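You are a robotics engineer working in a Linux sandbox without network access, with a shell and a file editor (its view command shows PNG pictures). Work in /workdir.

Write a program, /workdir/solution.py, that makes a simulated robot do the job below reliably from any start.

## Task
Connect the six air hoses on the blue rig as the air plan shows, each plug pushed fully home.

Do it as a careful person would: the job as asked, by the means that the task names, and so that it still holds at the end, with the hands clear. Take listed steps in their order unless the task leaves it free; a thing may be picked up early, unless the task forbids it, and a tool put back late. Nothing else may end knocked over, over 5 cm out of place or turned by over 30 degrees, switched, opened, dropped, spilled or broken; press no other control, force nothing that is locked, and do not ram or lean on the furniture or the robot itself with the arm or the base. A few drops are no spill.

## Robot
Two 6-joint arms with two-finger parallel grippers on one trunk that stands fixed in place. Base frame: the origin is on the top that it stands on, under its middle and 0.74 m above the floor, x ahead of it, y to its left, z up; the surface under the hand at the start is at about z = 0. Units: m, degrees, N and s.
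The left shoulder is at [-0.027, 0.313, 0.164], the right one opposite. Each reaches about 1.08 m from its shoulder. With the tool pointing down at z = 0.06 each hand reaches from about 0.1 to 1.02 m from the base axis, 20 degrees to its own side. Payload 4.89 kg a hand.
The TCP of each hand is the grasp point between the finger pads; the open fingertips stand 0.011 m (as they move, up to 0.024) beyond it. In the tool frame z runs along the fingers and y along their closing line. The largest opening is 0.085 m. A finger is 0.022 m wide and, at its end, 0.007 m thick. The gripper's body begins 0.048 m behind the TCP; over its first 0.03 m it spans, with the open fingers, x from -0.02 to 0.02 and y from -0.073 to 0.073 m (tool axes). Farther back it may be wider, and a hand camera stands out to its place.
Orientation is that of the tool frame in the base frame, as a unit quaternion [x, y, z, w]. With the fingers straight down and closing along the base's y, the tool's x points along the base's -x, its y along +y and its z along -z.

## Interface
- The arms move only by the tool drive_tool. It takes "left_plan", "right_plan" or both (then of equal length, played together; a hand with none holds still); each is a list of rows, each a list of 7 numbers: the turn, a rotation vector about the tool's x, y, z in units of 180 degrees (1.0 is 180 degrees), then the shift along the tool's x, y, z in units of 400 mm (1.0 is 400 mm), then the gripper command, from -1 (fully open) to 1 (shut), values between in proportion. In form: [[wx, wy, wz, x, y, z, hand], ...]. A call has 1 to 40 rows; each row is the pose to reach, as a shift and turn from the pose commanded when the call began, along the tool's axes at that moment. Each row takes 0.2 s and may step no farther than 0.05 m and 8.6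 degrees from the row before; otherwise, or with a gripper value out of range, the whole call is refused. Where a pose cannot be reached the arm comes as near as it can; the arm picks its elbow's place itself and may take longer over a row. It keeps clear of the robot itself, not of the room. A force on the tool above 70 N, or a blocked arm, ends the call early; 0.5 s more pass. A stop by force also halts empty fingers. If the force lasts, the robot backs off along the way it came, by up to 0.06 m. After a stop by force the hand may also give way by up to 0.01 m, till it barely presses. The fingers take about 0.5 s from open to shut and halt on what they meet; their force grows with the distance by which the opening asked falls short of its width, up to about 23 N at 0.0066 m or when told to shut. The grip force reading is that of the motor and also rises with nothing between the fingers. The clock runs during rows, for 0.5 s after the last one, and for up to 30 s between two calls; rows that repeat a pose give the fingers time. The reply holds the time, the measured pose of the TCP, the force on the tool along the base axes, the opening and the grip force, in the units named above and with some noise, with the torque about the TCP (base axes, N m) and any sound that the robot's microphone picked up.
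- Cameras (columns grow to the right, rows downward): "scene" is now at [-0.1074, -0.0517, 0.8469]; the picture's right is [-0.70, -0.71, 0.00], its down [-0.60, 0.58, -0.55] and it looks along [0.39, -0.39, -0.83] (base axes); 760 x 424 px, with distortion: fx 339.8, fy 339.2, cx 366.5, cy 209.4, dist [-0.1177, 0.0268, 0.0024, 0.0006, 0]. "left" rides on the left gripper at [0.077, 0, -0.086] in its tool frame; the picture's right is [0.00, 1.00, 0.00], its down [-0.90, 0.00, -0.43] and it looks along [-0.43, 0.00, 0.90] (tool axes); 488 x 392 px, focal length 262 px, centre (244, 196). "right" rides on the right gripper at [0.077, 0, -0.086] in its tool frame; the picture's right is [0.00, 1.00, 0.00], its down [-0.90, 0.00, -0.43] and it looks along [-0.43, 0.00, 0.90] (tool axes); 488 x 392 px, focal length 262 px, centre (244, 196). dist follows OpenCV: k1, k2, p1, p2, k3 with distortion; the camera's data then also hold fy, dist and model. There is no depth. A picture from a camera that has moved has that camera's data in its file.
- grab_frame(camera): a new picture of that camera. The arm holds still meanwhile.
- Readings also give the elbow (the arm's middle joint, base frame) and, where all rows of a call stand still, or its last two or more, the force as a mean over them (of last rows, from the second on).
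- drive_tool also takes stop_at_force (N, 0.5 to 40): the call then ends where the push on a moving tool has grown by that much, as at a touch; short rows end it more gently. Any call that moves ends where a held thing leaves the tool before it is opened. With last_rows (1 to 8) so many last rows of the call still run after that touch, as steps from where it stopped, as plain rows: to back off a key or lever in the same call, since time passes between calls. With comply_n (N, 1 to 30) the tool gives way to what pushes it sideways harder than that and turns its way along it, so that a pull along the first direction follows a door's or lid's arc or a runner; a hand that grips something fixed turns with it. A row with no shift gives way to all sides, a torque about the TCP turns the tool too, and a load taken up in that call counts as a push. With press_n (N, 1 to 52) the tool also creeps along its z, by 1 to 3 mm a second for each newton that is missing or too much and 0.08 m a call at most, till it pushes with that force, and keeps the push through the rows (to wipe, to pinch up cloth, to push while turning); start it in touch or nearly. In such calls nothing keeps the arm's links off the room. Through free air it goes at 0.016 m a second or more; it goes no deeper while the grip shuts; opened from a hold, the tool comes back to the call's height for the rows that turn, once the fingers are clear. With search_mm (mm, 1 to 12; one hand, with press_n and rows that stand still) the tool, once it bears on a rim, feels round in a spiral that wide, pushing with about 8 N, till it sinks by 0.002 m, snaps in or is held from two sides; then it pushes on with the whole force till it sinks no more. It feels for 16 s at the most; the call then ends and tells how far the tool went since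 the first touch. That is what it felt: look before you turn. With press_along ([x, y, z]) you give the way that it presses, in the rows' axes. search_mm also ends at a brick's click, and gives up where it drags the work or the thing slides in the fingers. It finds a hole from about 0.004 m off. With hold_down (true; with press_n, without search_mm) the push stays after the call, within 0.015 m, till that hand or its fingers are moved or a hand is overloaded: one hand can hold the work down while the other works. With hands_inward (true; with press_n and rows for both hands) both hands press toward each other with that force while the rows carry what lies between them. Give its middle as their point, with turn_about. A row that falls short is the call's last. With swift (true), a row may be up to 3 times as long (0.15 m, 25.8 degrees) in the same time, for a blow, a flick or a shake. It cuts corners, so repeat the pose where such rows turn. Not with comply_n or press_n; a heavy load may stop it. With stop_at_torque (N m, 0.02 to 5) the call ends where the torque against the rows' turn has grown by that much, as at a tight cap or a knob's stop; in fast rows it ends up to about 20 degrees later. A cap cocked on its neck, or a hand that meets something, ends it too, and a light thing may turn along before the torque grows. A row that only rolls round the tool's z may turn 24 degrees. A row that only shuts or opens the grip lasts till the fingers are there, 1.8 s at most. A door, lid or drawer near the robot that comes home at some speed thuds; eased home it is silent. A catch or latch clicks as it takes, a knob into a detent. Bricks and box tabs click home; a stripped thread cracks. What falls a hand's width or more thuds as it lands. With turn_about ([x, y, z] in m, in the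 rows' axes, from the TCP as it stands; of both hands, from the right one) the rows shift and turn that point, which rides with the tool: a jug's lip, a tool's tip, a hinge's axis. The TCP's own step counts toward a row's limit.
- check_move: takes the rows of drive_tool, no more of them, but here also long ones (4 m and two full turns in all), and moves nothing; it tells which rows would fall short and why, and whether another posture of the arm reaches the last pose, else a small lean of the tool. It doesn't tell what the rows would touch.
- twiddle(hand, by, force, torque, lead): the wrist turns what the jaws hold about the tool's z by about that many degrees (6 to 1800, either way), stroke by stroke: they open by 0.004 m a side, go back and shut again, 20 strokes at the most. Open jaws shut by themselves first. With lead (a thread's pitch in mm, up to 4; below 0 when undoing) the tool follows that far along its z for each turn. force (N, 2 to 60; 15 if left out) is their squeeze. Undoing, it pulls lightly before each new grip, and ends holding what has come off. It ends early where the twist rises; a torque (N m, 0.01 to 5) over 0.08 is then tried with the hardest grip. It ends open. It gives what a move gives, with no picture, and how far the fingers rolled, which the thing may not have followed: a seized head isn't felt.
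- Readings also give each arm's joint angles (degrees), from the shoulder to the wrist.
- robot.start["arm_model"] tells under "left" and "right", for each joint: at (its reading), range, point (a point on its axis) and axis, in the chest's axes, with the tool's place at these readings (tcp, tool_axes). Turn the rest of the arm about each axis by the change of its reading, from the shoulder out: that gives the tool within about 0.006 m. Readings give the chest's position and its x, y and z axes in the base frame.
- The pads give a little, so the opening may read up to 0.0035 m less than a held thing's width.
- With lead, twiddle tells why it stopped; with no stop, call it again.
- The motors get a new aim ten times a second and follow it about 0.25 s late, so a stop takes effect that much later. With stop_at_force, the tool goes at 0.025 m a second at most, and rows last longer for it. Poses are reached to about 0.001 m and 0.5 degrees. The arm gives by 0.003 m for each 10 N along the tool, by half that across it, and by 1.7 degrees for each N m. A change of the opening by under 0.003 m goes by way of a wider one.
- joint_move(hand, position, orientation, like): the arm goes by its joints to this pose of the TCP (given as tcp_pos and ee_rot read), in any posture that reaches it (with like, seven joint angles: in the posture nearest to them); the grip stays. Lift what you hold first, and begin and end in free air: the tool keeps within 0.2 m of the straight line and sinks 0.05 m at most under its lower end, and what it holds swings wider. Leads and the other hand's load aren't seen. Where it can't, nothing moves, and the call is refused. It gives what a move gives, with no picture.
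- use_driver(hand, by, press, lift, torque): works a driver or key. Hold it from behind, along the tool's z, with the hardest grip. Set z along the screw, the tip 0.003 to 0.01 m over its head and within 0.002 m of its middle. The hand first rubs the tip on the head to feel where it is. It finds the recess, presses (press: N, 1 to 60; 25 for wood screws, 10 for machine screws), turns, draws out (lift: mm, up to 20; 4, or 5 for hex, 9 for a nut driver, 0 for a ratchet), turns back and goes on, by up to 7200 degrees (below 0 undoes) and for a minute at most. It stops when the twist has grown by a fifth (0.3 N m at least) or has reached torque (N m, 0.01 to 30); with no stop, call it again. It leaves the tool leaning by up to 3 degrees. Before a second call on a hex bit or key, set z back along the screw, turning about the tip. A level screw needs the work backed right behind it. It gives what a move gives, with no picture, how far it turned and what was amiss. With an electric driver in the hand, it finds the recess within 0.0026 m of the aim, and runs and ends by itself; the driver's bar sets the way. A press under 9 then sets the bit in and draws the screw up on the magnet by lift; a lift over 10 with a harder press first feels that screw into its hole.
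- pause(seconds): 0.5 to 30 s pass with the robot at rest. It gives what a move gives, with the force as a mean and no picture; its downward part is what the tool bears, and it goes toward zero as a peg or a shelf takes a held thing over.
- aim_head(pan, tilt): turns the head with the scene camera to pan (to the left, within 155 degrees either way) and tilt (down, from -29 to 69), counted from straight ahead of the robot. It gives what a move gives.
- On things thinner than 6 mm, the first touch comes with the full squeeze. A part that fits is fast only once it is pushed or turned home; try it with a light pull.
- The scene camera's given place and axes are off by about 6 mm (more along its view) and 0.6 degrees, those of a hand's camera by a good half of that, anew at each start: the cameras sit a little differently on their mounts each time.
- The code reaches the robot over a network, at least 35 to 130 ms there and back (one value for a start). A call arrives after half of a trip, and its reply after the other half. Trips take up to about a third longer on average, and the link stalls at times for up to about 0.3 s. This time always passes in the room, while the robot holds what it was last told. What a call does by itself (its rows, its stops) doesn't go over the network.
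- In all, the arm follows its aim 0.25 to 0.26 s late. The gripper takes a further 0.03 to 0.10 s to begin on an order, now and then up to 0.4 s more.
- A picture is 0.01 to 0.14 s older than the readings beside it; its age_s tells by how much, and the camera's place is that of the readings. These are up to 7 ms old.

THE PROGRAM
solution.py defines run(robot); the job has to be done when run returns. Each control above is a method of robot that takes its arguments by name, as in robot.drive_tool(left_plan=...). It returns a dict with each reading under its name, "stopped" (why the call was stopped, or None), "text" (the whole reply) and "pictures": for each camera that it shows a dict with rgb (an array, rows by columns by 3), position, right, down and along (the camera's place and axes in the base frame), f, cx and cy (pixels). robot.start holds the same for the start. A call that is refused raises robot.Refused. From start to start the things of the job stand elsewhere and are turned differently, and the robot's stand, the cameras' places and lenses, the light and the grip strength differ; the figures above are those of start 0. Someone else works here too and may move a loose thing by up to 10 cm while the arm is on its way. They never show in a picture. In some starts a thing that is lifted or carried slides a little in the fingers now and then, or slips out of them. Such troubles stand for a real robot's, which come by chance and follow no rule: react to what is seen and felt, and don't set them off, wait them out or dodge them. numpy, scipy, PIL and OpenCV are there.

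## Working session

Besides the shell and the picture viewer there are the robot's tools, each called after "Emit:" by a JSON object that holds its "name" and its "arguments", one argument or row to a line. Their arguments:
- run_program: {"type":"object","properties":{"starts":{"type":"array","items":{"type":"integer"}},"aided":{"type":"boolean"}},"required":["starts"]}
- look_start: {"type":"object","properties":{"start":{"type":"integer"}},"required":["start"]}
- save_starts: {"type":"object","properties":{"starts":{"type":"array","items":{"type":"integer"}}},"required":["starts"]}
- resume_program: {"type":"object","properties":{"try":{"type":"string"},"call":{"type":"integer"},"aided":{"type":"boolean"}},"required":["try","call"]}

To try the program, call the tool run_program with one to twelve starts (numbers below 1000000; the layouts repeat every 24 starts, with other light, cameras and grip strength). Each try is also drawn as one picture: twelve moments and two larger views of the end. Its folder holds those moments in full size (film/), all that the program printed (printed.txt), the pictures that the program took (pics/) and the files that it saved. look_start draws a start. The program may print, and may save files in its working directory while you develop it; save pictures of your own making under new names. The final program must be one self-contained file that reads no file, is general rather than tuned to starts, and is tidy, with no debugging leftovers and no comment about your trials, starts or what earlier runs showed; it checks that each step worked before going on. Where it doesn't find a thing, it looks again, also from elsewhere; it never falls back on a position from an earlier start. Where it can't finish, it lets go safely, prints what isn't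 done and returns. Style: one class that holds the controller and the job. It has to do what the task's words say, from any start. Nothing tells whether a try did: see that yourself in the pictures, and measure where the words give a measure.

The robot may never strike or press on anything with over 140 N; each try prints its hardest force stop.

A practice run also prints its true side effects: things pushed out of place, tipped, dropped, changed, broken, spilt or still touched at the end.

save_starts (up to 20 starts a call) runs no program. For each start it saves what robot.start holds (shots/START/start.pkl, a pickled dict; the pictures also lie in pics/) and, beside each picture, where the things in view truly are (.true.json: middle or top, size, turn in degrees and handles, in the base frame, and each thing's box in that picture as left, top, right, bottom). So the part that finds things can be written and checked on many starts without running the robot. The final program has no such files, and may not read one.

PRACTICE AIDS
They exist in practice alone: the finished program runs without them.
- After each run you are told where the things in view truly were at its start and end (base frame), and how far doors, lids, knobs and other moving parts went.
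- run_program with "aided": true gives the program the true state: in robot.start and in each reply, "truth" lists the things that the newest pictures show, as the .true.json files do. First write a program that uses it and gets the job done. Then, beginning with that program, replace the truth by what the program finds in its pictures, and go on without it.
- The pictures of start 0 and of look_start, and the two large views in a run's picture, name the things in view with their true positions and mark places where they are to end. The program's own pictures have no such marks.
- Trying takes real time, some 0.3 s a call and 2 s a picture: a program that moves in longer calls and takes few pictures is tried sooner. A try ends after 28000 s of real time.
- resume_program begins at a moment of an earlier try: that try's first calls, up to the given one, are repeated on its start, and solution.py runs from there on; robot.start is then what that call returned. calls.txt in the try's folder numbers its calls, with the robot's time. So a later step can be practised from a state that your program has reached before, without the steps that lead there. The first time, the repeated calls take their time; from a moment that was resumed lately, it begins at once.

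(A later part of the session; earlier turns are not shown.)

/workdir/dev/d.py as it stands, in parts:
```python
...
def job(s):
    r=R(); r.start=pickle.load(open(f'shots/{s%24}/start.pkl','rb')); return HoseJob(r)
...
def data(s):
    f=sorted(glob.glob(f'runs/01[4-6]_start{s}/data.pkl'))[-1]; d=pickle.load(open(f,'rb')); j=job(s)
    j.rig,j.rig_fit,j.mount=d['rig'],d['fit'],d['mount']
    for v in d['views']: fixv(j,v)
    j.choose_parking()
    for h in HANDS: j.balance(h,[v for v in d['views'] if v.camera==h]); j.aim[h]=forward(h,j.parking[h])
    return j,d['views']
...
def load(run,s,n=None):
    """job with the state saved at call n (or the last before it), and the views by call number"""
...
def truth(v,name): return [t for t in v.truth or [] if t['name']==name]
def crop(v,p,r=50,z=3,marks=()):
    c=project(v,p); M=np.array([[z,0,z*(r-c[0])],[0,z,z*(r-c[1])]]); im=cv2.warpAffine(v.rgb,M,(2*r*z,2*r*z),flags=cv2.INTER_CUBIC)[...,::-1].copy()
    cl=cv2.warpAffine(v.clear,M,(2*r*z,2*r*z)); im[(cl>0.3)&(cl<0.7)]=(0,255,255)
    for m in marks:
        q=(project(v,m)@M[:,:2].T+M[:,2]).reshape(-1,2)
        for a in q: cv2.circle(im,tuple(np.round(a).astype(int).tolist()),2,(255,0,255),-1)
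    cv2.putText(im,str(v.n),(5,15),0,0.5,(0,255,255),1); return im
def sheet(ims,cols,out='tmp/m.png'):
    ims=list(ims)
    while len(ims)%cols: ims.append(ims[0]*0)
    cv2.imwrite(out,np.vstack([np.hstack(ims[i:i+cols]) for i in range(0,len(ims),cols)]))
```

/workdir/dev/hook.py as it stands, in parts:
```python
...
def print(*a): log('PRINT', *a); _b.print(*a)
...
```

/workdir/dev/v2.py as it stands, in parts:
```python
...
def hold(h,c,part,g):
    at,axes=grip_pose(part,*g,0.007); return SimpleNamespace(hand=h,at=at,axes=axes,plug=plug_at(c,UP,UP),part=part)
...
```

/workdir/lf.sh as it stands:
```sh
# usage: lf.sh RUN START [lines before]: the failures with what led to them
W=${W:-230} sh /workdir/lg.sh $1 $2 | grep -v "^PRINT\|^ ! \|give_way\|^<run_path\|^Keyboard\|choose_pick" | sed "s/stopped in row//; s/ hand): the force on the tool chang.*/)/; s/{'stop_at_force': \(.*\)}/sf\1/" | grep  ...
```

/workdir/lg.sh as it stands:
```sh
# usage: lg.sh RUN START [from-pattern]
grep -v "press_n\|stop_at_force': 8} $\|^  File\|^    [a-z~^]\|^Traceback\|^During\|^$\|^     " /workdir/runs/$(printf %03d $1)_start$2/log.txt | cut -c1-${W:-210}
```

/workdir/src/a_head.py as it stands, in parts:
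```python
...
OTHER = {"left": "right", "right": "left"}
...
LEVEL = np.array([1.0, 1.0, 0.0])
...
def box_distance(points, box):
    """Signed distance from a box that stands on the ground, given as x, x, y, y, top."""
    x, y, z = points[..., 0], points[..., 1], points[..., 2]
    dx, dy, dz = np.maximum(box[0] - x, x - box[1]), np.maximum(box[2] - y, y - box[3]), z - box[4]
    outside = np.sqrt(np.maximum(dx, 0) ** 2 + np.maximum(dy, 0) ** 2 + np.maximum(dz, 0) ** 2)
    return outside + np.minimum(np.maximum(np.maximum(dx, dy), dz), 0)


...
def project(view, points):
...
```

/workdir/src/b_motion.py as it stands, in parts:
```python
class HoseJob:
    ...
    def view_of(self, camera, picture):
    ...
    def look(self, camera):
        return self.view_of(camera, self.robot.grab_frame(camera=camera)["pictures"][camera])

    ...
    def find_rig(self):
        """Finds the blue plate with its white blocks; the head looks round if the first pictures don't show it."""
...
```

```bash
cd /workdir && grep -h "push_home" runs/035_start*/log.txt | grep True | grep -o "\[*-*0\.[0-9]*, -*0\.[0-9]*, -*0\.[0-9]*\]" | tr -d '[]' | awk -F, '{printf "%.1f/%.0f ", 1000*sqrt($1*$1+$2*$2), 1000*$3}'; echo; head -c 1500 runs/035_start7/calls.txt | tail -5; sed -n 165,169p runs/035_start7/calls.txt | cut -c1-600; ls runs/035_start7 | grep -v state; grep -h "press_n" runs/035_start*/log.txt | grep -o "'stopped.*" | sort | uniq -c
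```

```text
2.3/-30 1.1/-18 2.2/-29 0.2/-13 0.1/-29 1.0/-13 2.6/-20 3.2/-30 0.6/-31 0.4/-30 2.0/-19 1.5/-31 1.6/-30 1.0/-19 1.0/-30 0.8/-19 0.6/-21 0.4/-13 2.5/-20 0.8/-13 6.8/-31 1.1/-13 1.4/-18 0.4/-14 1.3/-13 0.7/-18 0.2/-18 1.3/-30 0.8/-18 1.3/-18 3.8/-21 2.2/-30 1.1/-13 2.3/-32 0.7/-12 1.4/-13 2.1/-30 4.3/-31 0.6/-12 1.8/-19 2.3/-20 0.9/-20 1.1/-12 1.8/-21 1.0/-13 0.4/-31 1.0/-12 1.5/-30 1.4/-13 0.9/-20 0.9/-30 1.0/-30 1.1/-31 0.2/-13 0.7/-20 2.3/-30 0.4/-31 3.1/-30 1.3/-31 0.6/-19 1.1/-28 0.8/-28 0.7/-18 0.7/-32 1.5/-29 1.6/-19 0.8/-14 1.9/-20 0.1/-20 1.1/-19 1.1/-20 1.0/-29 0.8/-32 0.1/-19 0.9/-20 1.3/-12 2.4/-30 1.8/-29 3.5/-31 0.2/-13 1.5/-19 2.1/-19 1.6/-19 1.5/-30 0.9/-12 1.8/-30 2.3/-28 0.8/-12 1.3/-30 1.4/-20 5.2/-31 2.7/-30 1.6/-20 3.0/-30 0.5/-18 1.5/-19 
67 243.2 s grab_frame
68 248.3 s drive_tool
69 249.5 s drive_tool
70 249.6 s grab_frame
71 253.2 s 165 742.0 s drive_tool
166 745.6 s drive_tool
167 763.4 s drive_tool
168 763.5 s grab_frame
169 765.0 s drive_tool
calls.txt
data.pkl
film
film.png
log.txt
pics
printed.txt
solution.py
     22 'stopped in row 1 (left hand): it sank and bears again, or is', 'snap']
      5 'stopped in row 1 (left hand): it sank and bears again, or is']
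      1 'stopped in row 1 (left hand): the force on the tool passed i', 'snap']
      1 'stopped in row 1 (right hand): it sank and bears again, or i', 'right hand out of reach, approached as far as the arm can']
     73 'stopped in row 1 (right hand): it sank and bears again, or i', 'snap']
     23 'stopped in row 1 (right hand): it sank and bears again, or i']
```

```bash
cd /workdir && cat > tmp/t2.py <<'EOF'
exec(open('dev/d.py').read())
import re
def tp(t):
    y,k=np.radians([t['yaw']-90,t['tilt']]); a=np.array([np.sin(k)*np.cos(y),np.sin(k)*np.sin(y),-np.cos(k)]); return np.array(t['centre'])+0.001*a,a
for run in map(int,sys.argv[1:]):
  rows=[]
  for f in sorted(glob.glob(f'runs/{run:03d}_start*')):
    s=int(f.split('start')[1]); d=pickle.load(open(f+'/data.pkl','rb')); prev=0
    for sf in sorted(glob.glob(f+'/state*.pkl')):
        n=int(sf[-8:-4]); st=pickle.load(open(sf,'rb')); vs=[v for v in d['views'] if prev<v.n<=n]; prev=n
        if len(st['held'])!=2 or not vs: continue
        taker=vs[-1].camera; h=OTHER[taker]; hold=st['held'][h]
        if hold.part!='sleeve': continue
        p,rot=st['aim'][h]; ax=rot@hold.axes.T; sh=p-ax@hold.at
        for v in vs[::-1]:
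            T=[tp(t) for t in v.truth or [] if t['name']==hold.plug.colour+' hose plug']; T=[t for t in T if np.linalg.norm(t[0]-sh)<0.02]
            if T:
                c,a=T[0]; tip=(c+0.03*a-sh)@ax-[0,0,0.03]; g=np.degrees(np.arcsin(hold.axes[2,2]))
                rows.append((int(np.sign(hold.axes[2,0])),round(g),np.degrees(np.arcsin(a@ax[:,0])),tip*1000,ax[2,0],ax[2,2])); break
  print(run)
  for r in sorted(rows,key=lambda r:r[:2]): print('f%+d l%d piv %.0f tip %.1f %.1f %.1f xup %.1f'%(r[0],r[1],r[2],*r[3],r[4]),end=' | ')
  print()
EOF
python3 tmp/t2.py 34 35
```

```text
34
f-1 l10 piv -5 tip -2.4 0.2 0.3 xup 0.4 | f-1 l20 piv -26 tip -12.5 10.2 -6.0 xup 0.4 | f-1 l40 piv -3 tip -4.2 2.6 -3.5 xup 0.7 | f-1 l40 piv -6 tip -2.7 1.5 1.5 xup 0.5 | f+1 l25 piv 3 tip -0.6 -0.5 0.2 xup 0.9 | f+1 l25 piv 2 tip 3.2 -0.5 0.7 xup 0.7 | f+1 l25 piv -12 tip -7.1 -9.7 -1.3 xup 0.6 | f+1 l40 piv -39 tip -18.9 11.9 -8.7 xup 0.2 | f+1 l40 piv -35 tip -15.6 -7.1 -6.7 xup 0.3 | f+1 l40 piv 2 tip 2.1 -1.8 2.0 xup 1.0 | f+1 l48 piv -1 tip -0.6 4.1 0.2 xup 0.9 | f+1 l48 piv -63 tip -27.2 6.5 -19.0 xup 0.1 | f+1 l48 piv 0 tip 3.3 -4.8 -2.3 xup 1.0 | f+1 l48 piv 3 tip 4.3 -1.1 -1.1 xup 0.5 | f+1 l48 piv -2 tip -2.2 6.8 -2.1 xup 0.7 | f+1 l48 piv 2 tip 1.5 -1.5 1.7 xup 1.0 | f+1 l48 piv -0 tip -0.9 0.5 2.2 xup 0.7 | f+1 l62 piv -14 tip -12.9 -1.7 1.8 xup 0.9 | f+1 l62 piv -32 tip -31.1 -11.0 -66.0 xup -0.7 | 
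35
f-1 l9 piv -4 tip -2.3 -2.6 -0.3 xup 0.8 | f-1 l10 piv -43 tip -20.8 13.7 -12.3 xup 0.2 | f-1 l20 piv 1 tip 1.1 -0.9 -0.4 xup 0.8 | f-1 l20 piv -39 tip -19.5 15.4 -11.5 xup 0.1 | f-1 l30 piv 3 tip 3.0 1.7 1.0 xup 1.0 | f-1 l30 piv -3 tip -1.4 2.0 -0.6 xup 0.6 | f-1 l30 piv 1 tip 2.2 -0.8 -0.8 xup 0.7 | f-1 l30 piv 4 tip 2.5 -0.6 -62.1 xup -0.2 | f-1 l40 piv -2 tip 0.4 -2.1 0.1 xup 0.0 | f-1 l40 piv -62 tip -27.6 16.1 -26.8 xup 0.0 | f-1 l40 piv -23 tip -11.0 12.2 -5.5 xup 0.3 | f-1 l40 piv 7 tip 5.4 0.4 1.0 xup 0.9 | f-1 l40 piv 38 tip 20.2 -3.1 -49.3 xup 0.7 | f+1 l25 piv 1 tip 0.3 0.7 -1.2 xup 1.0 | f+1 l25 piv -8 tip -3.8 2.9 1.1 xup 0.5 | f+1 l25 piv 4 tip 2.9 -0.4 -0.7 xup 1.0 | f+1 l25 piv 2 tip 1.9 -1.1 -1.0 xup 1.0 | f+1 l40 piv -1 tip -0.4 3.4 -0.7 xup 0.9 | f+1 l40 piv -5 tip -2.5 7.3 -1.4 xup 0.7 | f+1 l40 piv -61 tip -26.4 8.4 -44.1 xup -0.1 | f+1 l40 piv -1 tip 1.1 -2.6 -0.6 xup 0.8 | f+1 l48 piv -71 tip -28.7 -5.9 -21.7 xup 0.0 | f+1 l48 piv 2 tip 1.6 -0.9 -0.1 xup 0.9 | f+1 l48 piv 1 tip 1.1 -1.1 -0.7 xup 0.8 | f+1 l48 piv 3 tip 2.5 -0.3 0.3 xup 0.7 | f+1 l48 piv -3 tip -0.9 -3.1 0.8 xup 0.7 | f+1 l48 piv 30 tip 15.8 -1.6 -57.8 xup -0.1 | f+1 l48 piv 3 tip 2.0 -0.3 0.4 xup 0.9 | f+1 l48 piv 3 tip 2.3 -0.7 0.3 xup 0.7 | f+1 l48 piv 3 tip 2.7 -0.1 0.6 xup 0.2 | f+1 l48 piv 2 tip 2.3 -2.6 -0.3 xup 0.7 | f+1 l48 piv 8 tip 4.1 -1.1 -0.3 xup 0.1 | f+1 l55 piv 49 tip 20.9 -6.1 -50.2 xup 0.9 | f+1 l55 piv 1 tip 2.9 3.4 -0.6 xup 1.0 | f+1 l55 piv 2 tip 1.2 0.1 -0.5 xup 1.0 | f+1 l56 piv -0 tip 0.5 0.2 -0.4 xup -0.4 | f+1 l62 piv -20 tip -10.1 0.4 -2.8 xup 0.1 | f+1 l62 piv -19 tip -10.1 -6.4 -3.1 xup 0.4 | f+1 l62 piv -7 tip -3.8 -9.6 -1.3 xup 0.6 | f+1 l62 piv 12 tip 6.8 -1.2 -58.3 xup 0.8 | f+1 l62 piv -17 tip -14.7 -0.1 -2.0 xup 0.9 | 
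```

```bash
cd /workdir && grep -n -m2 -B5 "^BLOCK" runs/035_start12/log.txt | cut -c1-330 | head -16; grep -c "^BLOCK" runs/035_start12/log.txt; echo; grep -n -m1 -B7 -A4 "^BLOCK" runs/035_start4/log.txt | cut -c1-400
```

```text
129-PRINT the red hose slipped from the left hand; trying again
130-  set_down #293  (0 s)
131-== green #293 t 1270
132-  choose_pick #293 green l sleeve lean30 f-1 c0.50 from341 fitter left (12 s)
133-   #294 left rows 16 t 1286 F [3.1, 1.4, 6.9] gap 0.0861  ['stopped in row 16 (left hand): the force on the tool passed ']
134:BLOCK stopped in row 16 (left hand): the force on the tool passed its limit at 94 N (the readings are from after the stop); the commanded pose is now the measured one | q [-42.9 -23.7 137.2  89.6  90.6 -15.1] tcp [0.2827 0.4476 0.1351] aim [0.2624 0.4404 0.0965] margins [0.117 0.287 0.104 0.285 0.166 0.398 0.096 0.057 0.098 
135-  give_way #295 left side [ 0.11 -0.96  0.24] tool [ 0.39 -0.92 -0.02] (0 s)
136-   #297 left rows 6 t 1298 F [3.2, 3.2, 4.9] gap 0.085  ['stopped in row 6 (left hand): the force on the tool passed i']
137:BLOCK stopped in row 6 (left hand): the force on the tool passed its limit at 78 N (the readings are from after the stop); the commanded pose is now the measured one | q [-44.6 -23.6 137.6  91.   90.6 -14.3] tcp [0.2841 0.4561 0.1318] aim [0.2624 0.4404 0.0965] margins [0.114 0.295 0.108 0.286 0.169 0.403 0.1   0.056 0.099 4
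31

16-  carry #56 c1.26 (0 of 16)  l [0.28  0.359 0.462] [0.61 0.79 0.02] twist 0 (1 s)
17-  find_plugs #60 orange: [0.252  0.287  0.2327] [ 0.32  0.28 -0.9 ] 0.68 (2 s)
18-  sight_plug #60 [58, 60] truth [[0.251, 0.287, 0.233, 56.0, 25], [0.28, 0.357, 0.463, 143.0, 93]] (3 s)
19-  take #66 r stem lean20 f+1 c0.86 from330 gap 0.0064 (1 s)
20-== orange #66 t 253
21-  carry #67 c0.41 (0 of 81) ('BLOW',) l [ 0.243 -0.074  0.153] [-0.  0. -1.] r [ 0.233 -0.187  0.211] [-0.52 -0.85  0.11] twist 40 (1 s)
22-   #69 left rows 1 t 295 F [-0.03, 0.58, 6.14] gap 0.0139 {'press_n': 18, 'search_mm': 6} ['stopped in row 1 (left hand): the force on the tool passed i', 'snap']
23:BLOCK stopped in row 1 (left hand): the force on the tool passed its limit at 70 N (the readings are from after the stop); the commanded pose is now the measured one | q [ 25.3  19.3 137.7 149.3  27.9  81.3] tcp [ 0.2523 -0.0557  0.0787] aim [ 0.2516 -0.0559  0.117 ] margins [0.059 0.005 0.108 0.133 0.212 0.411 0.042 0.12  0.178 4.464 0.945] other [ 13.  -5. 114.  61.  81. -55.]
24-  push_home #69 BLOW True ['h: [0.0005, 0.0005, -0.0319]'] (0 s)
25-== orange #72 t 304
26-  carry #74 c1.36 (0 of 16)  r [ 0.164 -0.083  0.19 ] [-0.37 -0.92  0.08] twist -5 (0 s)
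27-  find_plugs #80 orange: [ 0.1626 -0.083   0.189 ] [-0.38 -0.92  0.07] 0.91 | [ 0.1956 -0.1085  0.1612] [-0.38 -0.92  0.05] 0.60 (2 s)
```

```bash
cd /workdir && for s in 6 13 21 7 3 9; do echo "--- $s"; grep -B8 -m1 "^ !!  the offered" runs/035_start$s/log.txt | grep -v "give_way\|^   #\|^== " | cut -c1-200; done
```

```text
--- 6
  find_plugs #301 blue:  (2 s)
  find_plugs #306 blue:  (2 s)
  sight_plug #306 None truth [[0.134, 0.031, 0.191, -134.0, 28], [0.258, -0.048, 0.47, 19.0, 101]] (5 s)
  find_plugs #313 blue: [ 0.2483 -0.0507  0.4682] [-0.01 -0.99  0.13] 0.46 | [0.1328 0.0295 0.1918] [-0.44 -0.16 -0.88] 0.45 | [ 0.241  -0.0546  0.465 ] [ 0.38 -0.92  0.13] 0.33 (9 s)
  search_held #313 True (11 s)
  find_plugs #319 blue: [ 0.2167 -0.0605  0.4248] [ 0.11 -0.97 -0.22] 0.33 | [ 0.2275 -0.0589  0.4374] [ 0.26 -0.96 -0.01] 0.32 (1 s)
  find_plugs #321 blue:  (2 s)
  sight_plug #321 None truth [[0.134, 0.031, 0.192, -132.0, 28], [0.258, -0.048, 0.47, 19.0, 101]] (4 s)
 !!  the offered blue plug was not seen
--- 13
SHORT ["left hand out of reach, approached as far as the arm can: row 1 (row 1: the arm would meet the robot's body; short by 0.008 m and 3.0 degrees)"]
   left [ 116.  -50.  106.   81.  148. -115.] [ 0.566  0.558  0.157  0.169  0.373  0.46   0.356  0.065  0.035 -0.01   0.945]
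  find_plugs #135 orange: [0.2151 0.1228 0.5204] [-0.46  0.26 -0.85] 0.64 | [0.2117 0.1152 0.5177] [-0.41  0.44 -0.8 ] 0.38 (10 s)
  search_held #135 True (15 s)
  find_plugs #141 orange: [0.2053 0.1177 0.4789] [-0.32 -0.58 -0.75] 0.56 | [0.197  0.1249 0.4853] [-0.31 -0.57 -0.76] 0.56 | [0.1879 0.1335 0.4933] [-0.3  -0.56 -0.77] 0.54 (1 s)
  find_plugs #144 orange: [0.1805 0.1419 0.5023] [-0.14 -0.6  -0.79] 0.37 | [0.2102 0.1236 0.4675] [ 0.25  0.34 -0.91] 0.36 (2 s)
  sight_plug #144 None truth [[0.235, 0.13, 0.519, 155.0, 11], [0.19, 0.12, 0.467, -132.0, 38]] (4 s)
 !!  the offered orange plug was not seen
--- 21
SHORT ["left hand out of reach, approached as far as the arm can: row 1 (row 1: the arm would meet the robot's body; short by 0.022 m and 6.0 degrees)"]
   left [  91.  -27.  119.  127.  146. -122.] [0.44  0.51  0.035 0.159 0.57  0.529 0.54  0.041 0.053 0.    0.533]
SHORT ["left hand out of reach, approached as far as the arm can: row 1 (row 1: the arm would meet the robot's body; short by 0.023 m and 6.0 degrees)"]
   left [  91.  -27.  119.  127.  146. -122.] [0.44  0.51  0.035 0.159 0.57  0.529 0.54  0.041 0.053 0.    0.533]
  find_plugs #496 black:  (10 s)
  search_held #496 False (15 s)
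 !!  the offered black plug was not seen
--- 7
  find_plugs #277 red:  (1 s)
  find_plugs #280 red:  (1 s)
  sight_plug #280 None truth [] (8 s)
  find_plugs #287 red: [ 0.3655 -0.2457  0.4543] [-0.96 -0.12  0.23] 0.35 | [ 0.2998 -0.2209  0.3983] [-0.98  0.16  0.07] 0.32 (6 s)
  search_held #287 True (9 s)
  find_plugs #291 red:  (1 s)
  find_plugs #293 red:  (2 s)
  sight_plug #293 None truth [] (3 s)
 !!  the offered red plug was not seen
--- 3
  carry #419 c1.23 (0 of 16)  r [0.407 0.144 0.398] [ 0.76 -0.65 -0.02] twist 0 (0 s)
  find_plugs #423 black:  (2 s)
  find_plugs #425 black:  (1 s)
  sight_plug #425 None truth [[0.342, 0.213, 0.04, -135.0, 8], [0.409, 0.145, 0.391, 62.0, 128]] (4 s)
  find_plugs #431 black:  (8 s)
  search_held #431 False (9 s)
 !!  the offered black plug was not seen
--- 9
  find_plugs #415 black: [0.2046 0.2751 0.2435] [ 0.34 -0.05  0.94] 0.35 (1 s)
  find_plugs #418 black:  (1 s)
  sight_plug #418 None truth [[0.272, 0.369, 0.417, 170.0, 98], [0.195, 0.303, 0.186, -113.0, 27]] (4 s)
  find_plugs #424 black: [0.298  0.3758 0.4025] [0.32 0.94 0.11] 0.42 (6 s)
  search_held #424 True (7 s)
  find_plugs #430 black: [0.2783 0.3901 0.3791] [0.22 0.95 0.24] 0.49 (1 s)
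  find_plugs #432 black: [0.2767 0.3837 0.3878] [0.24 0.97 0.  ] 0.34 (1 s)
  sight_plug #432 None truth [[0.271, 0.37, 0.416, 169.0, 98], [0.195, 0.304, 0.189, -116.0, 28]] (3 s)
 !!  the offered black plug was not seen
```

```bash
cd /workdir && sed -n 100,130p runs/035_start12/log.txt | grep -v "^PRINT\|^   #" | cut -c1-200 | tail -16; python3 - <<'EOF'
import pickle
from types import SimpleNamespace
d=pickle.load(open('runs/035_start12/data.pkl','rb'))
print([v.n for v in d['views'] if 250<v.n<420])
for v in d['views']:
    if 270<v.n<400:
        print(v.n,[(t['name'][4:],t['centre'],t.get('top_z')) for t in v.truth if t['name'].startswith('red')])
EOF
```

```text
 !!  no way to take the offered red plug
== red #268 t 1139
  carry #270 c2.88 (0 of 16)  l [0.298 0.392 0.523] [0.64 0.76 0.09] twist 0 (0 s)
  find_plugs #275 red:  (1 s)
  find_plugs #277 red:  (1 s)
  sight_plug #277 None truth [[0.278, 0.425, 0.12, -130.0, 12]] (5 s)
  find_plugs #283 red: [0.3113 0.4097 0.5001] [0.06 0.12 0.99] 0.81 (10 s)
  search_held #283 True (11 s)
  find_plugs #288 red: [0.3115 0.4082 0.5001] [0.11 0.14 0.98] 0.97 | [0.3048 0.439  0.4961] [0.03 0.25 0.97] 0.54 (2 s)
  sight_plug #288 [285, 288] truth [[0.279, 0.426, 0.119, -132.0, 12], [0.312, 0.407, 0.499, 79.0, 174]] (4 s)
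 !!  no way to take the offered red plug
== red #288 t 1225
  give_up #293 left (0 s)
 ! carry failed: the red hose slipped from the left hand
 !!  the red hose slipped from the left hand
  set_down #293  (0 s)
[251, 254, 256, 259, 261, 263, 265, 268, 272, 275, 277, 279, 281, 283, 285, 288, 367, 369, 371, 373, 375, 377, 379, 382, 384, 386, 388, 390, 392, 398, 411, 418]
272 [('air hose', [0.305, 0.41, 0.308], 0.47), ('hose plug', [0.279, 0.425, 0.12], None), ('hose plug', [0.311, 0.407, 0.499], None)]
275 [('air hose', [0.305, 0.41, 0.307], 0.469), ('hose plug', [0.278, 0.425, 0.12], None), ('hose plug', [0.311, 0.407, 0.499], None)]
277 [('air hose', [0.305, 0.41, 0.307], 0.469), ('hose plug', [0.278, 0.425, 0.12], None)]
279 [('air hose', [0.305, 0.41, 0.307], 0.469), ('hose plug', [0.279, 0.425, 0.12], None)]
281 [('air hose', [0.305, 0.41, 0.307], 0.469), ('hose plug', [0.279, 0.425, 0.12], None)]
283 [('air hose', [0.305, 0.41, 0.307], 0.469), ('hose plug', [0.279, 0.426, 0.12], None)]
285 [('air hose', [0.305, 0.41, 0.307], 0.469), ('hose plug', [0.279, 0.426, 0.12], None), ('hose plug', [0.312, 0.407, 0.499], None)]
288 [('air hose', [0.305, 0.41, 0.307], 0.469), ('hose plug', [0.279, 0.426, 0.119], None), ('hose plug', [0.312, 0.407, 0.499], None)]
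367 [('air hose', [0.162, 0.482, 0.131], 0.202), ('hose plug', [0.218, 0.457, 0.018], None), ('hose plug', [0.103, 0.519, 0.062], None)]
369 [('air hose', [0.153, 0.38, 0.136], 0.206), ('hose plug', [0.17, 0.433, 0.025], None), ('hose plug', [0.159, 0.442, 0.076], None)]
371 [('air hose', [0.154, 0.382, 0.138], 0.205), ('hose plug', [0.17, 0.433, 0.025], None)]
373 [('air hose', [0.26, 0.551, 0.137], 0.205), ('hose plug', [0.216, 0.587, 0.026], None), ('hose plug', [0.255, 0.608, 0.069], None)]
375 [('air hose', [0.26, 0.551, 0.138], 0.205), ('hose plug', [0.216, 0.587, 0.026], None), ('hose plug', [0.257, 0.611, 0.07], None)]
377 [('air hose', [0.26, 0.551, 0.138], 0.205), ('hose plug', [0.216, 0.587, 0.026], None), ('hose plug', [0.257, 0.611, 0.07], None)]
379 [('air hose', [0.26, 0.551, 0.138], 0.205), ('hose plug', [0.216, 0.587, 0.026], None), ('hose plug', [0.257, 0.611, 0.07], None)]
382 [('air hose', [0.26, 0.551, 0.138], 0.205), ('hose plug', [0.216, 0.587, 0.026], None), ('hose plug', [0.257, 0.611, 0.07], None)]
384 [('air hose', [0.26, 0.551, 0.138], 0.205), ('hose plug', [0.216, 0.587, 0.026], None), ('hose plug', [0.257, 0.611, 0.07], None)]
386 [('air hose', [0.26, 0.551, 0.138], 0.205), ('hose plug', [0.216, 0.587, 0.026], None), ('hose plug', [0.257, 0.611, 0.07], None)]
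388 [('air hose', [0.26, 0.551, 0.138], 0.205), ('hose plug', [0.216, 0.587, 0.026], None), ('hose plug', [0.257, 0.611, 0.07], None)]
390 [('air hose', [0.26, 0.551, 0.138], 0.205), ('hose plug', [0.216, 0.587, 0.026], None), ('hose plug', [0.257, 0.611, 0.07], None)]
392 [('air hose', [0.26, 0.551, 0.138], 0.205), ('hose plug', [0.216, 0.587, 0.026], None), ('hose plug', [0.257, 0.611, 0.07], None)]
398 [('air hose', [0.248, 0.538, 0.139], 0.205)]
```

View /workdir/runs/035_start12/film.png

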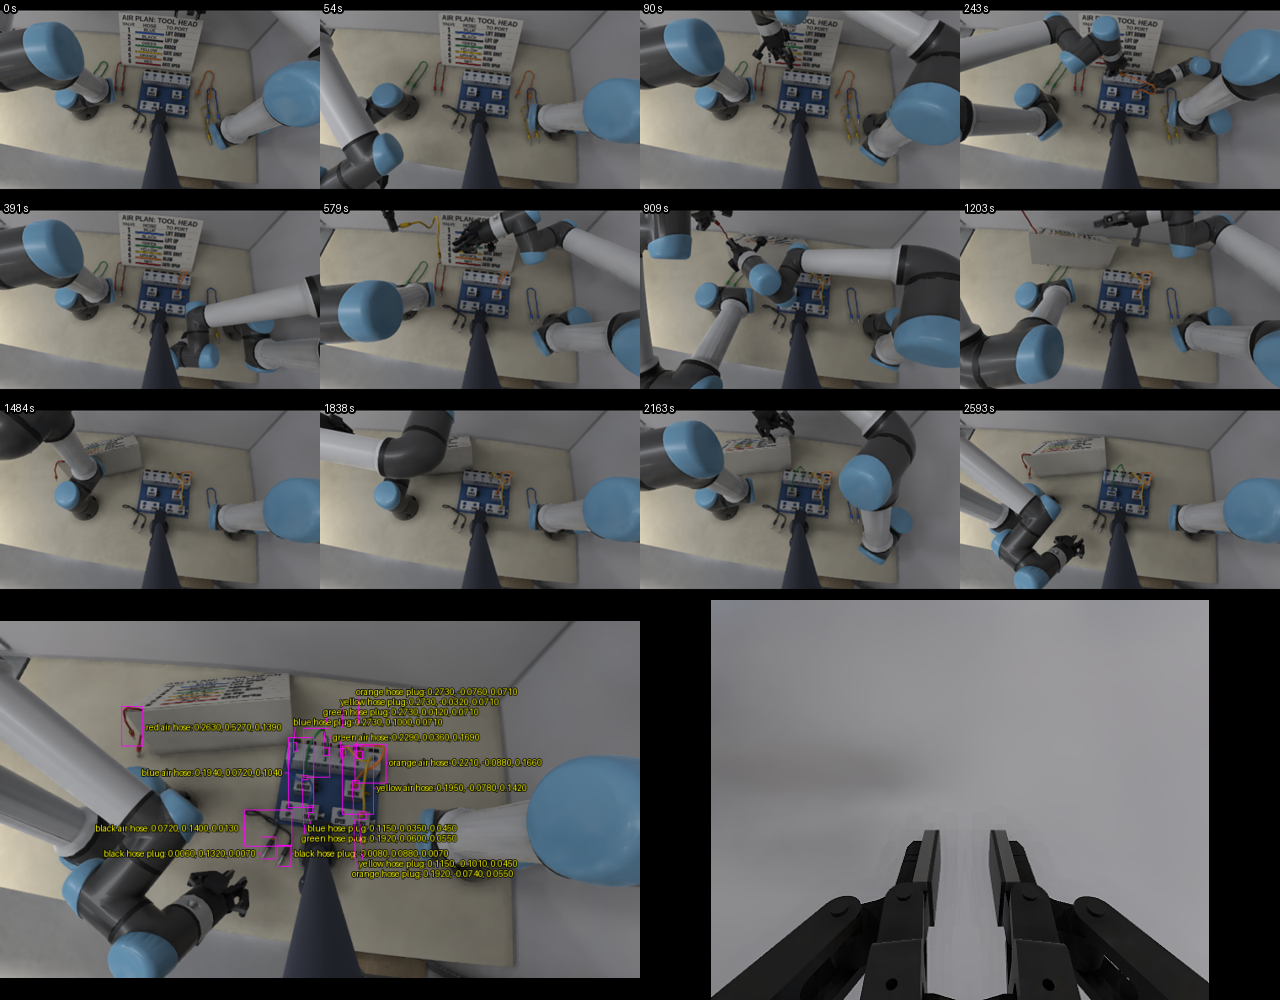

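```bash
cd /workdir && cat > tmp/t3.py <<'EOF'
exec(open('dev/d.py').read())
import json
for s in range(24):
    T={}
    for f in glob.glob(f'shots/{s}/pics/*.true.json'):
        J=json.load(open(f)); J=J if isinstance(J,list) else J.get('things',J)
        for t in J: T.setdefault(t['name'],t)
    for f in sorted(glob.glob(f'runs/0[1-3]*_start{s}/data.pkl'))[-3:]:
        try: d=pickle.load(open(f,'rb'))
        except Exception: continue
        for v in d['views'][:16]:
            for t in getattr(v,'truth',None) or []: T.setdefault(t['name'],t)
    c=T.get('air plan')
    if not c: print(s,'no card',[k for k in T if 'air' in k and 'hose' in k].__len__()); continue
    if s==0: print(c)
    R=Rotation.from_euler('z',c['yaw']+90,degrees=True); out=[]
    for k,t in T.items():
        if k.endswith('air hose'):
            P=R.inv().apply(np.array(t['corners'])-c['centre']); P=np.vstack([np.linspace(a,b,9) for a,b in zip(P,P[1:])])
            dd=box_distance(P*LEVEL,(-0.0965,0.0965,-0.21,0.21,1))
            if dd.min()<0.02: out.append((k[:-9],round(float(dd.min()),3),P[dd.argmin()][:2].round(3).tolist(),t['top_z']))
    print(s,c['centre'][:2],c['yaw'],sum(k.endswith('air hose') for k in T),out)
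EOF
python3 tmp/t3.py
```

```text
0 no card 6
1 no card 6
2 no card 6
3 no card 6
4 no card 6
5 no card 6
6 [0.581, -0.285] -88.0 6 [('green', 0.002, [-0.045, 0.212], 0.007)]
7 no card 6
8 no card 6
9 no card 6
10 no card 6
11 no card 6
12 [0.448, 0.059] -89.0 6 [('red', -0.007, [-0.085, 0.203], 0.017)]
13 no card 6
14 [0.581, -0.285] -88.0 6 [('red', -0.035, [-0.062, 0.1], 0.007)]
15 no card 6
16 [0.536, -0.028] -90.0 6 []
17 no card 6
18 no card 6
19 no card 6
20 no card 6
21 no card 6
22 no card 6
23 [0.496, -0.17] -85.0 5 []
```

```bash
cd /workdir && cat > tmp/t4.py <<'EOF'
exec(open('dev/d.py').read())
import json
ims=[]
for s in range(24):
    T={}
    for f in glob.glob(f'shots/{s}/pics/*.true.json'):
        J=json.load(open(f)); J=J if isinstance(J,list) else J.get('things',J)
        for t in J: T.setdefault(t['name'],t)
    j=job(s); j.find_rig(); out=[]
    v=j.view_of('scene',j.state['pictures']['scene'])
    for k,t in T.items():
        if k.endswith('air hose'):
            P=np.array(t['corners'])-j.rig; P=np.vstack([np.linspace(a,b,9) for a,b in zip(P,P[1:])]); P=P[np.abs(P[:,1])<0.36]
            if len(P) and P[:,0].max()>0.125:
                p=P[P[:,0].argmax()]; out.append((k[:-9],p[:2].round(3).tolist(),t['top_z'])); v.n=s
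                im=crop(v,j.rig+p-[0.03,0,0],32,3); im=np.clip(im*(170/np.percentile(im,80)),0,255).astype(np.uint8); cv2.putText(im,k[:-9],(40,15),0,0.5,(0,0,255),1); ims.append(im)
    print(s,j.rig[:2].round(2),out)
sheet(ims,7)
EOF
python3 tmp/t4.py
```

```text
0 [ 0.35 -0.57] [('blue', [0.129, -0.299], 0.015), ('black', [0.129, 0.228], 0.007)]
1 [ 0.36 -0.36] []
2 [ 0.36 -0.56] []
3 [ 0.35 -0.35] [('black', [0.197, 0.222], 0.015)]
4 [ 0.25 -0.02] [('orange', [0.144, -0.194], 0.007)]
5 [ 0.36 -0.37] [('blue', [0.179, -0.272], 0.007), ('black', [0.153, 0.225], 0.007)]
6 [ 0.36 -0.37] [('green', [0.192, 0.316], 0.007), ('yellow', [0.178, -0.333], 0.007), ('orange', [0.126, -0.274], 0.007)]
7 [ 0.36 -0.57] [('black', [0.134, 0.247], 0.007)]
8 [ 0.3  -0.02] [('blue', [0.184, -0.279], 0.017), ('red', [0.142, 0.308], 0.007)]
9 [ 0.26 -0.07] [('black', [0.144, 0.244], 0.007)]
10 [ 0.32 -0.02] [('green', [0.159, 0.358], 0.007)]
11 [ 0.36 -0.36] []
12 [ 0.21 -0.01] [('orange', [0.169, -0.242], 0.012), ('red', [0.149, 0.27], 0.017)]
13 [ 0.25 -0.07] [('blue', [0.153, -0.225], 0.007)]
14 [ 0.36 -0.46] [('red', [0.161, 0.268], 0.007)]
15 [ 0.36 -0.36] [('blue', [0.155, -0.325], 0.007), ('black', [0.167, 0.205], 0.007)]
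16 [ 0.3  -0.01] [('blue', [0.161, -0.293], 0.007)]
17 [ 0.36 -0.55] []
18 [ 0.36 -0.36] [('orange', [0.148, -0.263], 0.007)]
19 [ 0.34 -0.36] [('black', [0.157, 0.235], 0.007), ('orange', [0.136, -0.178], 0.007)]
20 [ 0.26 -0.05] [('blue', [0.173, -0.282], 0.007)]
21 [ 0.34 -0.36] [('black', [0.15, 0.232], 0.009)]
22 [ 0.36 -0.36] [('orange', [0.176, -0.235], 0.007)]
23 [ 0.26 -0.11] [('blue', [0.194, -0.319], 0.013)]
```

View /workdir/tmp/m.png

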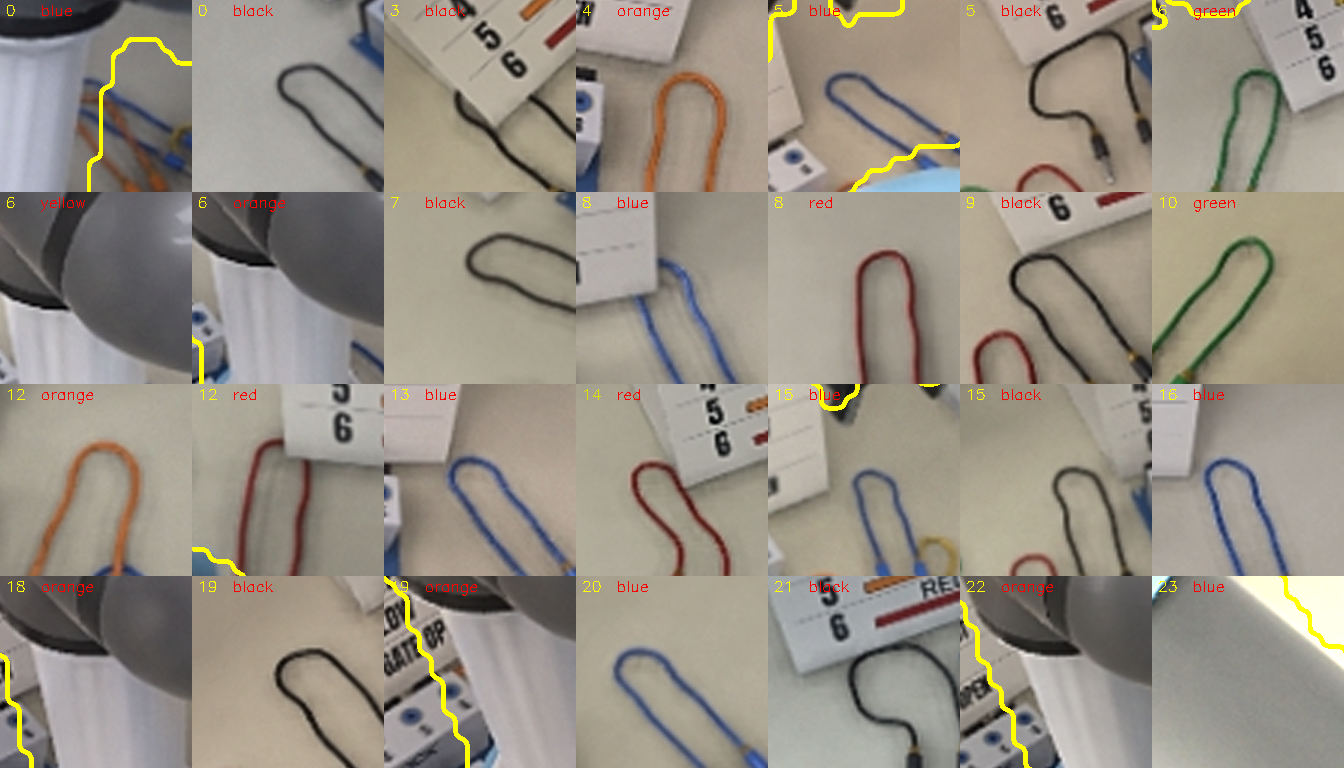

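```bash
cd /workdir && cat > tmp/t5.py <<'EOF'
exec(open('dev/d.py').read())
# t5 RUN s:colour:n0-n1 ... : views between calls with the true plugs ringed
run=int(sys.argv[1]); ims=[]
for a in sys.argv[2:]:
    s,c,r=a.split(':'); lo,hi=map(int,r.split('-')); j,V=load(run,int(s),lo)
    vs=[v for n,v in V.items() if lo<=n<=hi]
    P=[np.array(t['centre']) for v in vs for t in truth(v,c+' hose plug')]
    for v in vs:
        im=v.rgb[...,::-1].copy(); im=np.clip(im*(170/np.percentile(im,80)),0,255).astype(np.uint8); im[(v.clear>0.3)&(v.clear<0.7)]=(0,255,255)
        for p in P:
            if (p-v.pos)@v.rot[2]>0.03: cv2.circle(im,tuple(np.clip(project(v,p),-999,999).round().astype(int).tolist()),28,(255,0,255),1)
        cv2.putText(im,'%s %d'%(s,v.n),(5,20),0,0.7,(0,0,255),2); ims.append(cv2.resize(im,(366,294),interpolation=cv2.INTER_AREA))
sheet(ims,4)
EOF
python3 tmp/t5.py 35 6:blue:297-311 9:black:410-421 7:red:272-283; grep -B14 -m1 "^ !!  the offered" runs/035_start7/log.txt | head -6 | cut -c1-220
```

```text
  find_plugs #262 red: [ 0.153  -0.2789  0.0094] [-0.95 -0.28  0.1 ] 0.94 | [ 0.1696 -0.3052  0.0065] [-0.67 -0.74 -0.06] 0.87 | [ 0.2081 -0.2678  0.006 ] [ 0.98  0.16 -0.1 ] 0.32 (2 s)
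  sight_lying #262 under ['green'] truth [] (10 s)
  choose_pick #262 red l stem lean20 f+1 c1.03 from46 fitter right (0 s)
  take #267 l stem lean20 f+1 c1.03 from45 gap 0.0064 (0 s)
== red #267 t 1266
  carry #269 c0.85 (0 of 16)  l [ 0.304 -0.247  0.414] [-0.96  0.27 -0.04] twist 0 (0 s)
```

View /workdir/tmp/m.png

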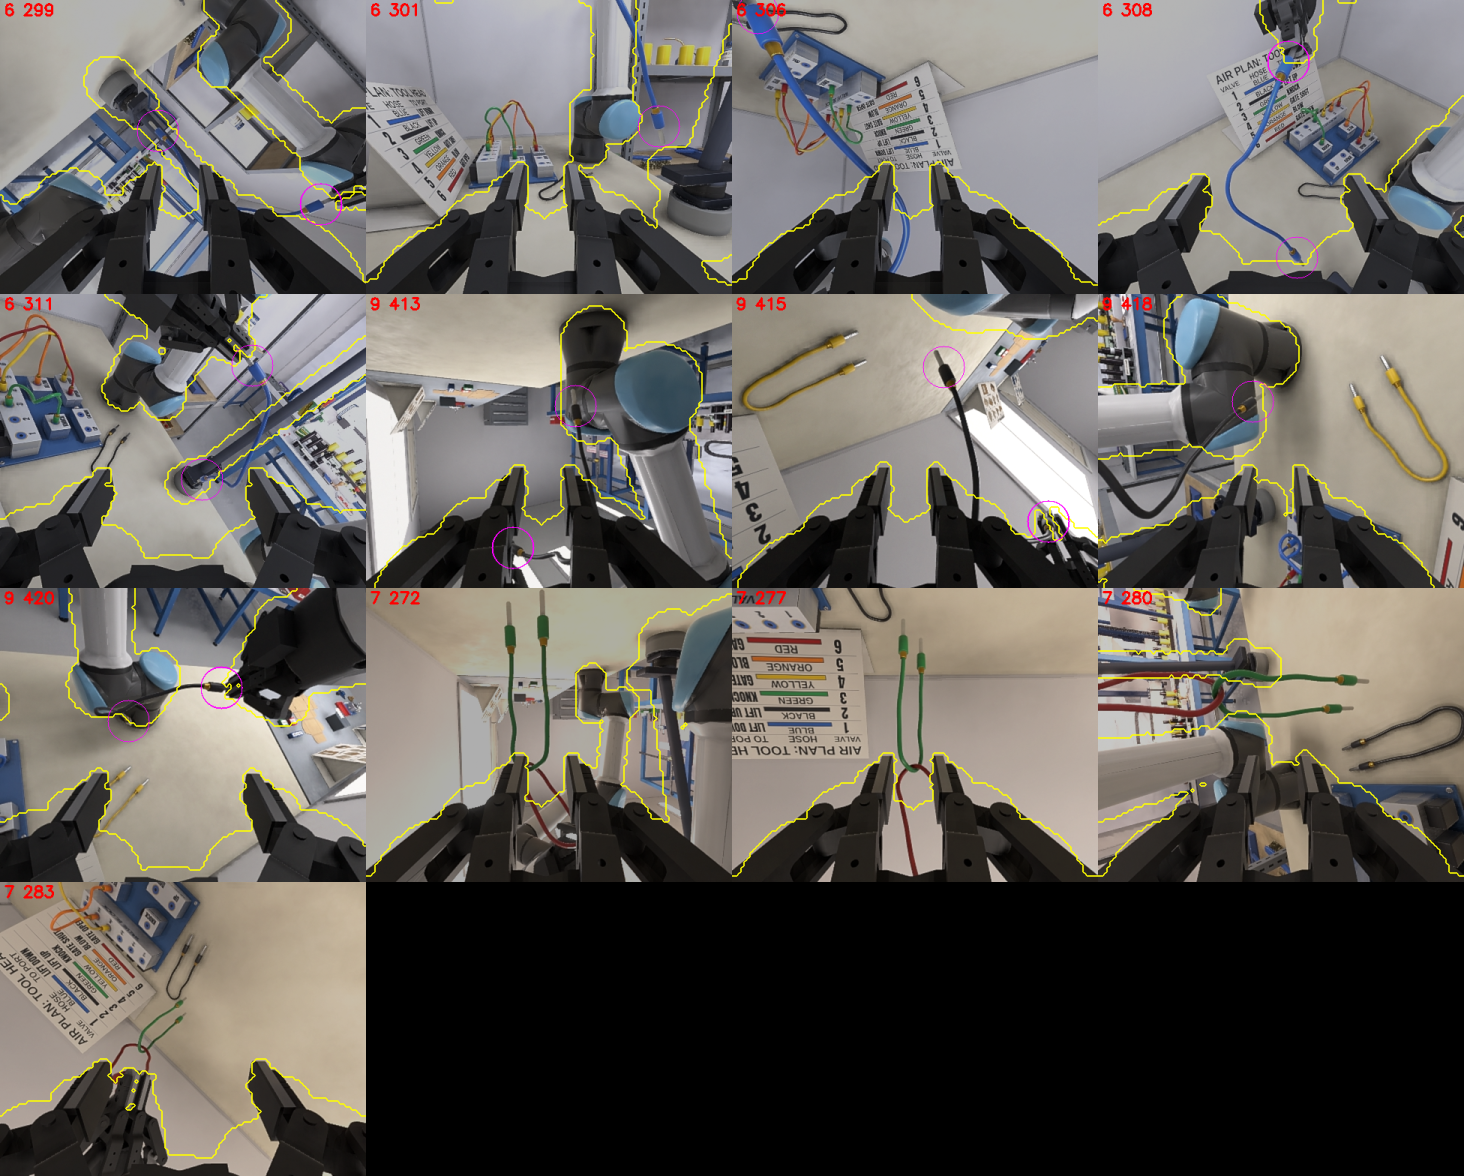

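```bash
cd /workdir && for s in 8 14 13 9 2 6; do echo "--- $s"; W=400 sh lg.sh 35 $s | grep -v "^PRINT\|^ ! \|give_way\|^== \|^CHECK" | grep -B4 -m2 "^ !!  the .* was missed\|^ !!  no way to take" | sed "s/stopped in row//; s/ hand): the force on the tool chang.*/)/; s/{'stop_at_force': \(.*\)}/sf\1/; s/ | .*//; s/([0-9]* s)//" | cut -c1-170; done
```

```text
--- 8
  find_plugs #44 orange: [ 0.0866 -0.1293  0.007 ] [-1.   -0.01 -0.  ] 0.99
  sight_lying #44 under [] truth [[0.086, -0.084, 0.007, -89.0, 90], [0.087, -0.13, 0.007, -89.0, 90]] 
  choose_pick #44 orange l sleeve lean48 f+1 c0.03 from1 fitter left 
   #48 left rows 9 t 137 F [0.5, -0.1, 0.2] gap 0.0264 sf8 [' 8 (left)
 !!  the orange hose was missed
--
  find_plugs #57 orange: [ 0.085  -0.0842  0.007 ] [-1.   -0.01 -0.  ] 0.99
  sight_lying #57 under [] truth [[0.086, -0.084, 0.007, -89.0, 90], [0.087, -0.13, 0.007, -89.0, 90]] 
  choose_pick #57 orange r sleeve lean48 f+1 c0.03 from1 fitter right 
   #61 right rows 9 t 185 F [-0.2, -1.0, 3.2] gap 0.0256 sf8 [' 8 (right)
 !!  the orange hose was missed
--- 14
 !!  the green plug did not go in
  carry #277 c0.64 (0 of 16)  l [ 0.329 -0.497  0.286] [-0.6  -0.8   0.04] twist -67 
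 !!  no free way for the right arm
  carry #278 c0.38 (0 of 16)  l [ 0.352 -0.466  0.295] [-0.7  -0.72 -0.01] twist -99 
 !!  the green hose was missed
  carry #287 c0.40 (0 of 16)  l [ 0.483 -0.498  0.252] [-0.16 -0.9  -0.4 ] twist -42 
 !!  the green hose was missed
--- 13
  find_plugs #212 orange: [0.285  0.283  0.4807] [-0.79 -0.1   0.6 ] 0.37
  search_held #212 True 
  find_plugs #216 orange: [0.2872 0.2791 0.4817] [-0.44 -0.42  0.79] 0.79
  sight_plug #216 [214, 216] truth [[0.288, 0.279, 0.481, -108.0, 142], [0.247, 0.288, 0.471, -160.0, 101]] 
 !!  no way to take the offered orange plug
--
  find_plugs #238 orange: [0.2556 0.225  0.401 ] [ 0.4   0.86 -0.31] 0.74
  sight_plug #238 [236, 238] truth [[0.257, 0.225, 0.405, 147.0, 79], [0.209, 0.232, 0.4, -133.0, 87]] 
   #244 right rows 2 t 1038 F [4.74, -2.65, 0.05] gap 0.0063  
   #245 right rows 2 t 1040 F [2.41, -1.8, 0.3] gap 0.0248  
 !!  the orange hose was missed
--- 9
  give_up #146 right 
  carry #148 c0.63 (0 of 16)  l [0.247 0.22  0.473] [-0.73  0.68 -0.  ] twist 0 
  find_plugs #154 yellow: [0.331  0.2192 0.2393] [-0.22  0.42 -0.88] 0.74 
  sight_plug #154 [150, 154] truth [[0.33, 0.219, 0.239, 152.0, 27], [0.248, 0.22, 0.473, -133.0, 90]] 
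 !!  the yellow hose was missed
  carry #166 c0.86 (0 of 16)  l [0.258 0.336 0.482] [0.08 0.93 0.37] twist 0 
  find_plugs #172 yellow: [0.2939 0.2695 0.2333] [-0.28 -0.66  0.7 ] 0.74
  sight_plug #172 [168, 172] truth [[0.302, 0.289, 0.206, 74.0, 28], [0.258, 0.335, 0.482, -176.0, 112]] 
 !!  no way to take the offered yellow plug
--- 2
  push_home #319 3 True [': [-0.0028, 0.0032, -0.0312]'] 
  carry #325 c0.84 (0 of 16)  l [ 0.515 -0.457  0.292] [0.49 0.87 0.12] twist 9 
  find_plugs #329 green: [ 0.5252 -0.4608  0.2944] [-0.04  1.   -0.02] 0.99
  sight_plug #329 [327, 329] truth [[0.423, -0.538, 0.071, -120.0, 0], [0.524, -0.461, 0.294, 5.0, 90]] 
 !!  the green hose was missed
--
  choose_pick #562 black None 
  find_plugs #566 black: [ 0.4804 -0.4679  0.0106] [ 0.21  0.96 -0.2 ] 0.87 
  sight_lying #566 under [] truth [[0.421, -0.474, 0.098, 159.0, 96], [0.481, -0.47, 0.011, -158.0, 75]] 
  choose_pick #566 black r hose lean0 f+1 c7.50 UNREADY from193 fitter right 
 !!  the black hose was missed
--- 6
  take #225 l sleeve lean25 f+1 c0.20 from326 gap 0.0139 
  carry #227 c0.73 (0 of 16)  l [0.483 0.258 0.481] [0.26 0.95 0.18] twist 0 
  find_plugs #234 green: [0.5267 0.1615 0.2474] [ 0.41  0.3  -0.86] 0.81
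  sight_plug #234 [229, 234] truth [[0.524, 0.16, 0.247, 83.0, 27], [0.482, 0.257, 0.482, 162.0, 103]] 
 !!  no way to take the offered green plug
--
  find_plugs #410 black: [ 0.1604 -0.2713  0.007 ] [-0.86 -0.51  0.  ] 0.98
  sight_lying #410 under [] truth [[0.138, -0.231, 0.007, -59.0, 90], [0.162, -0.27, 0.007, -59.0, 90]] 
  choose_pick #410 black l sleeve lean55 f+1 c0.45 from31 fitter left 
   #414 left rows 9 t 1950 F [0.1, 3.3, 1.7] gap 0.026 sf8 [' 8 (left)
 !!  the black hose was missed
```

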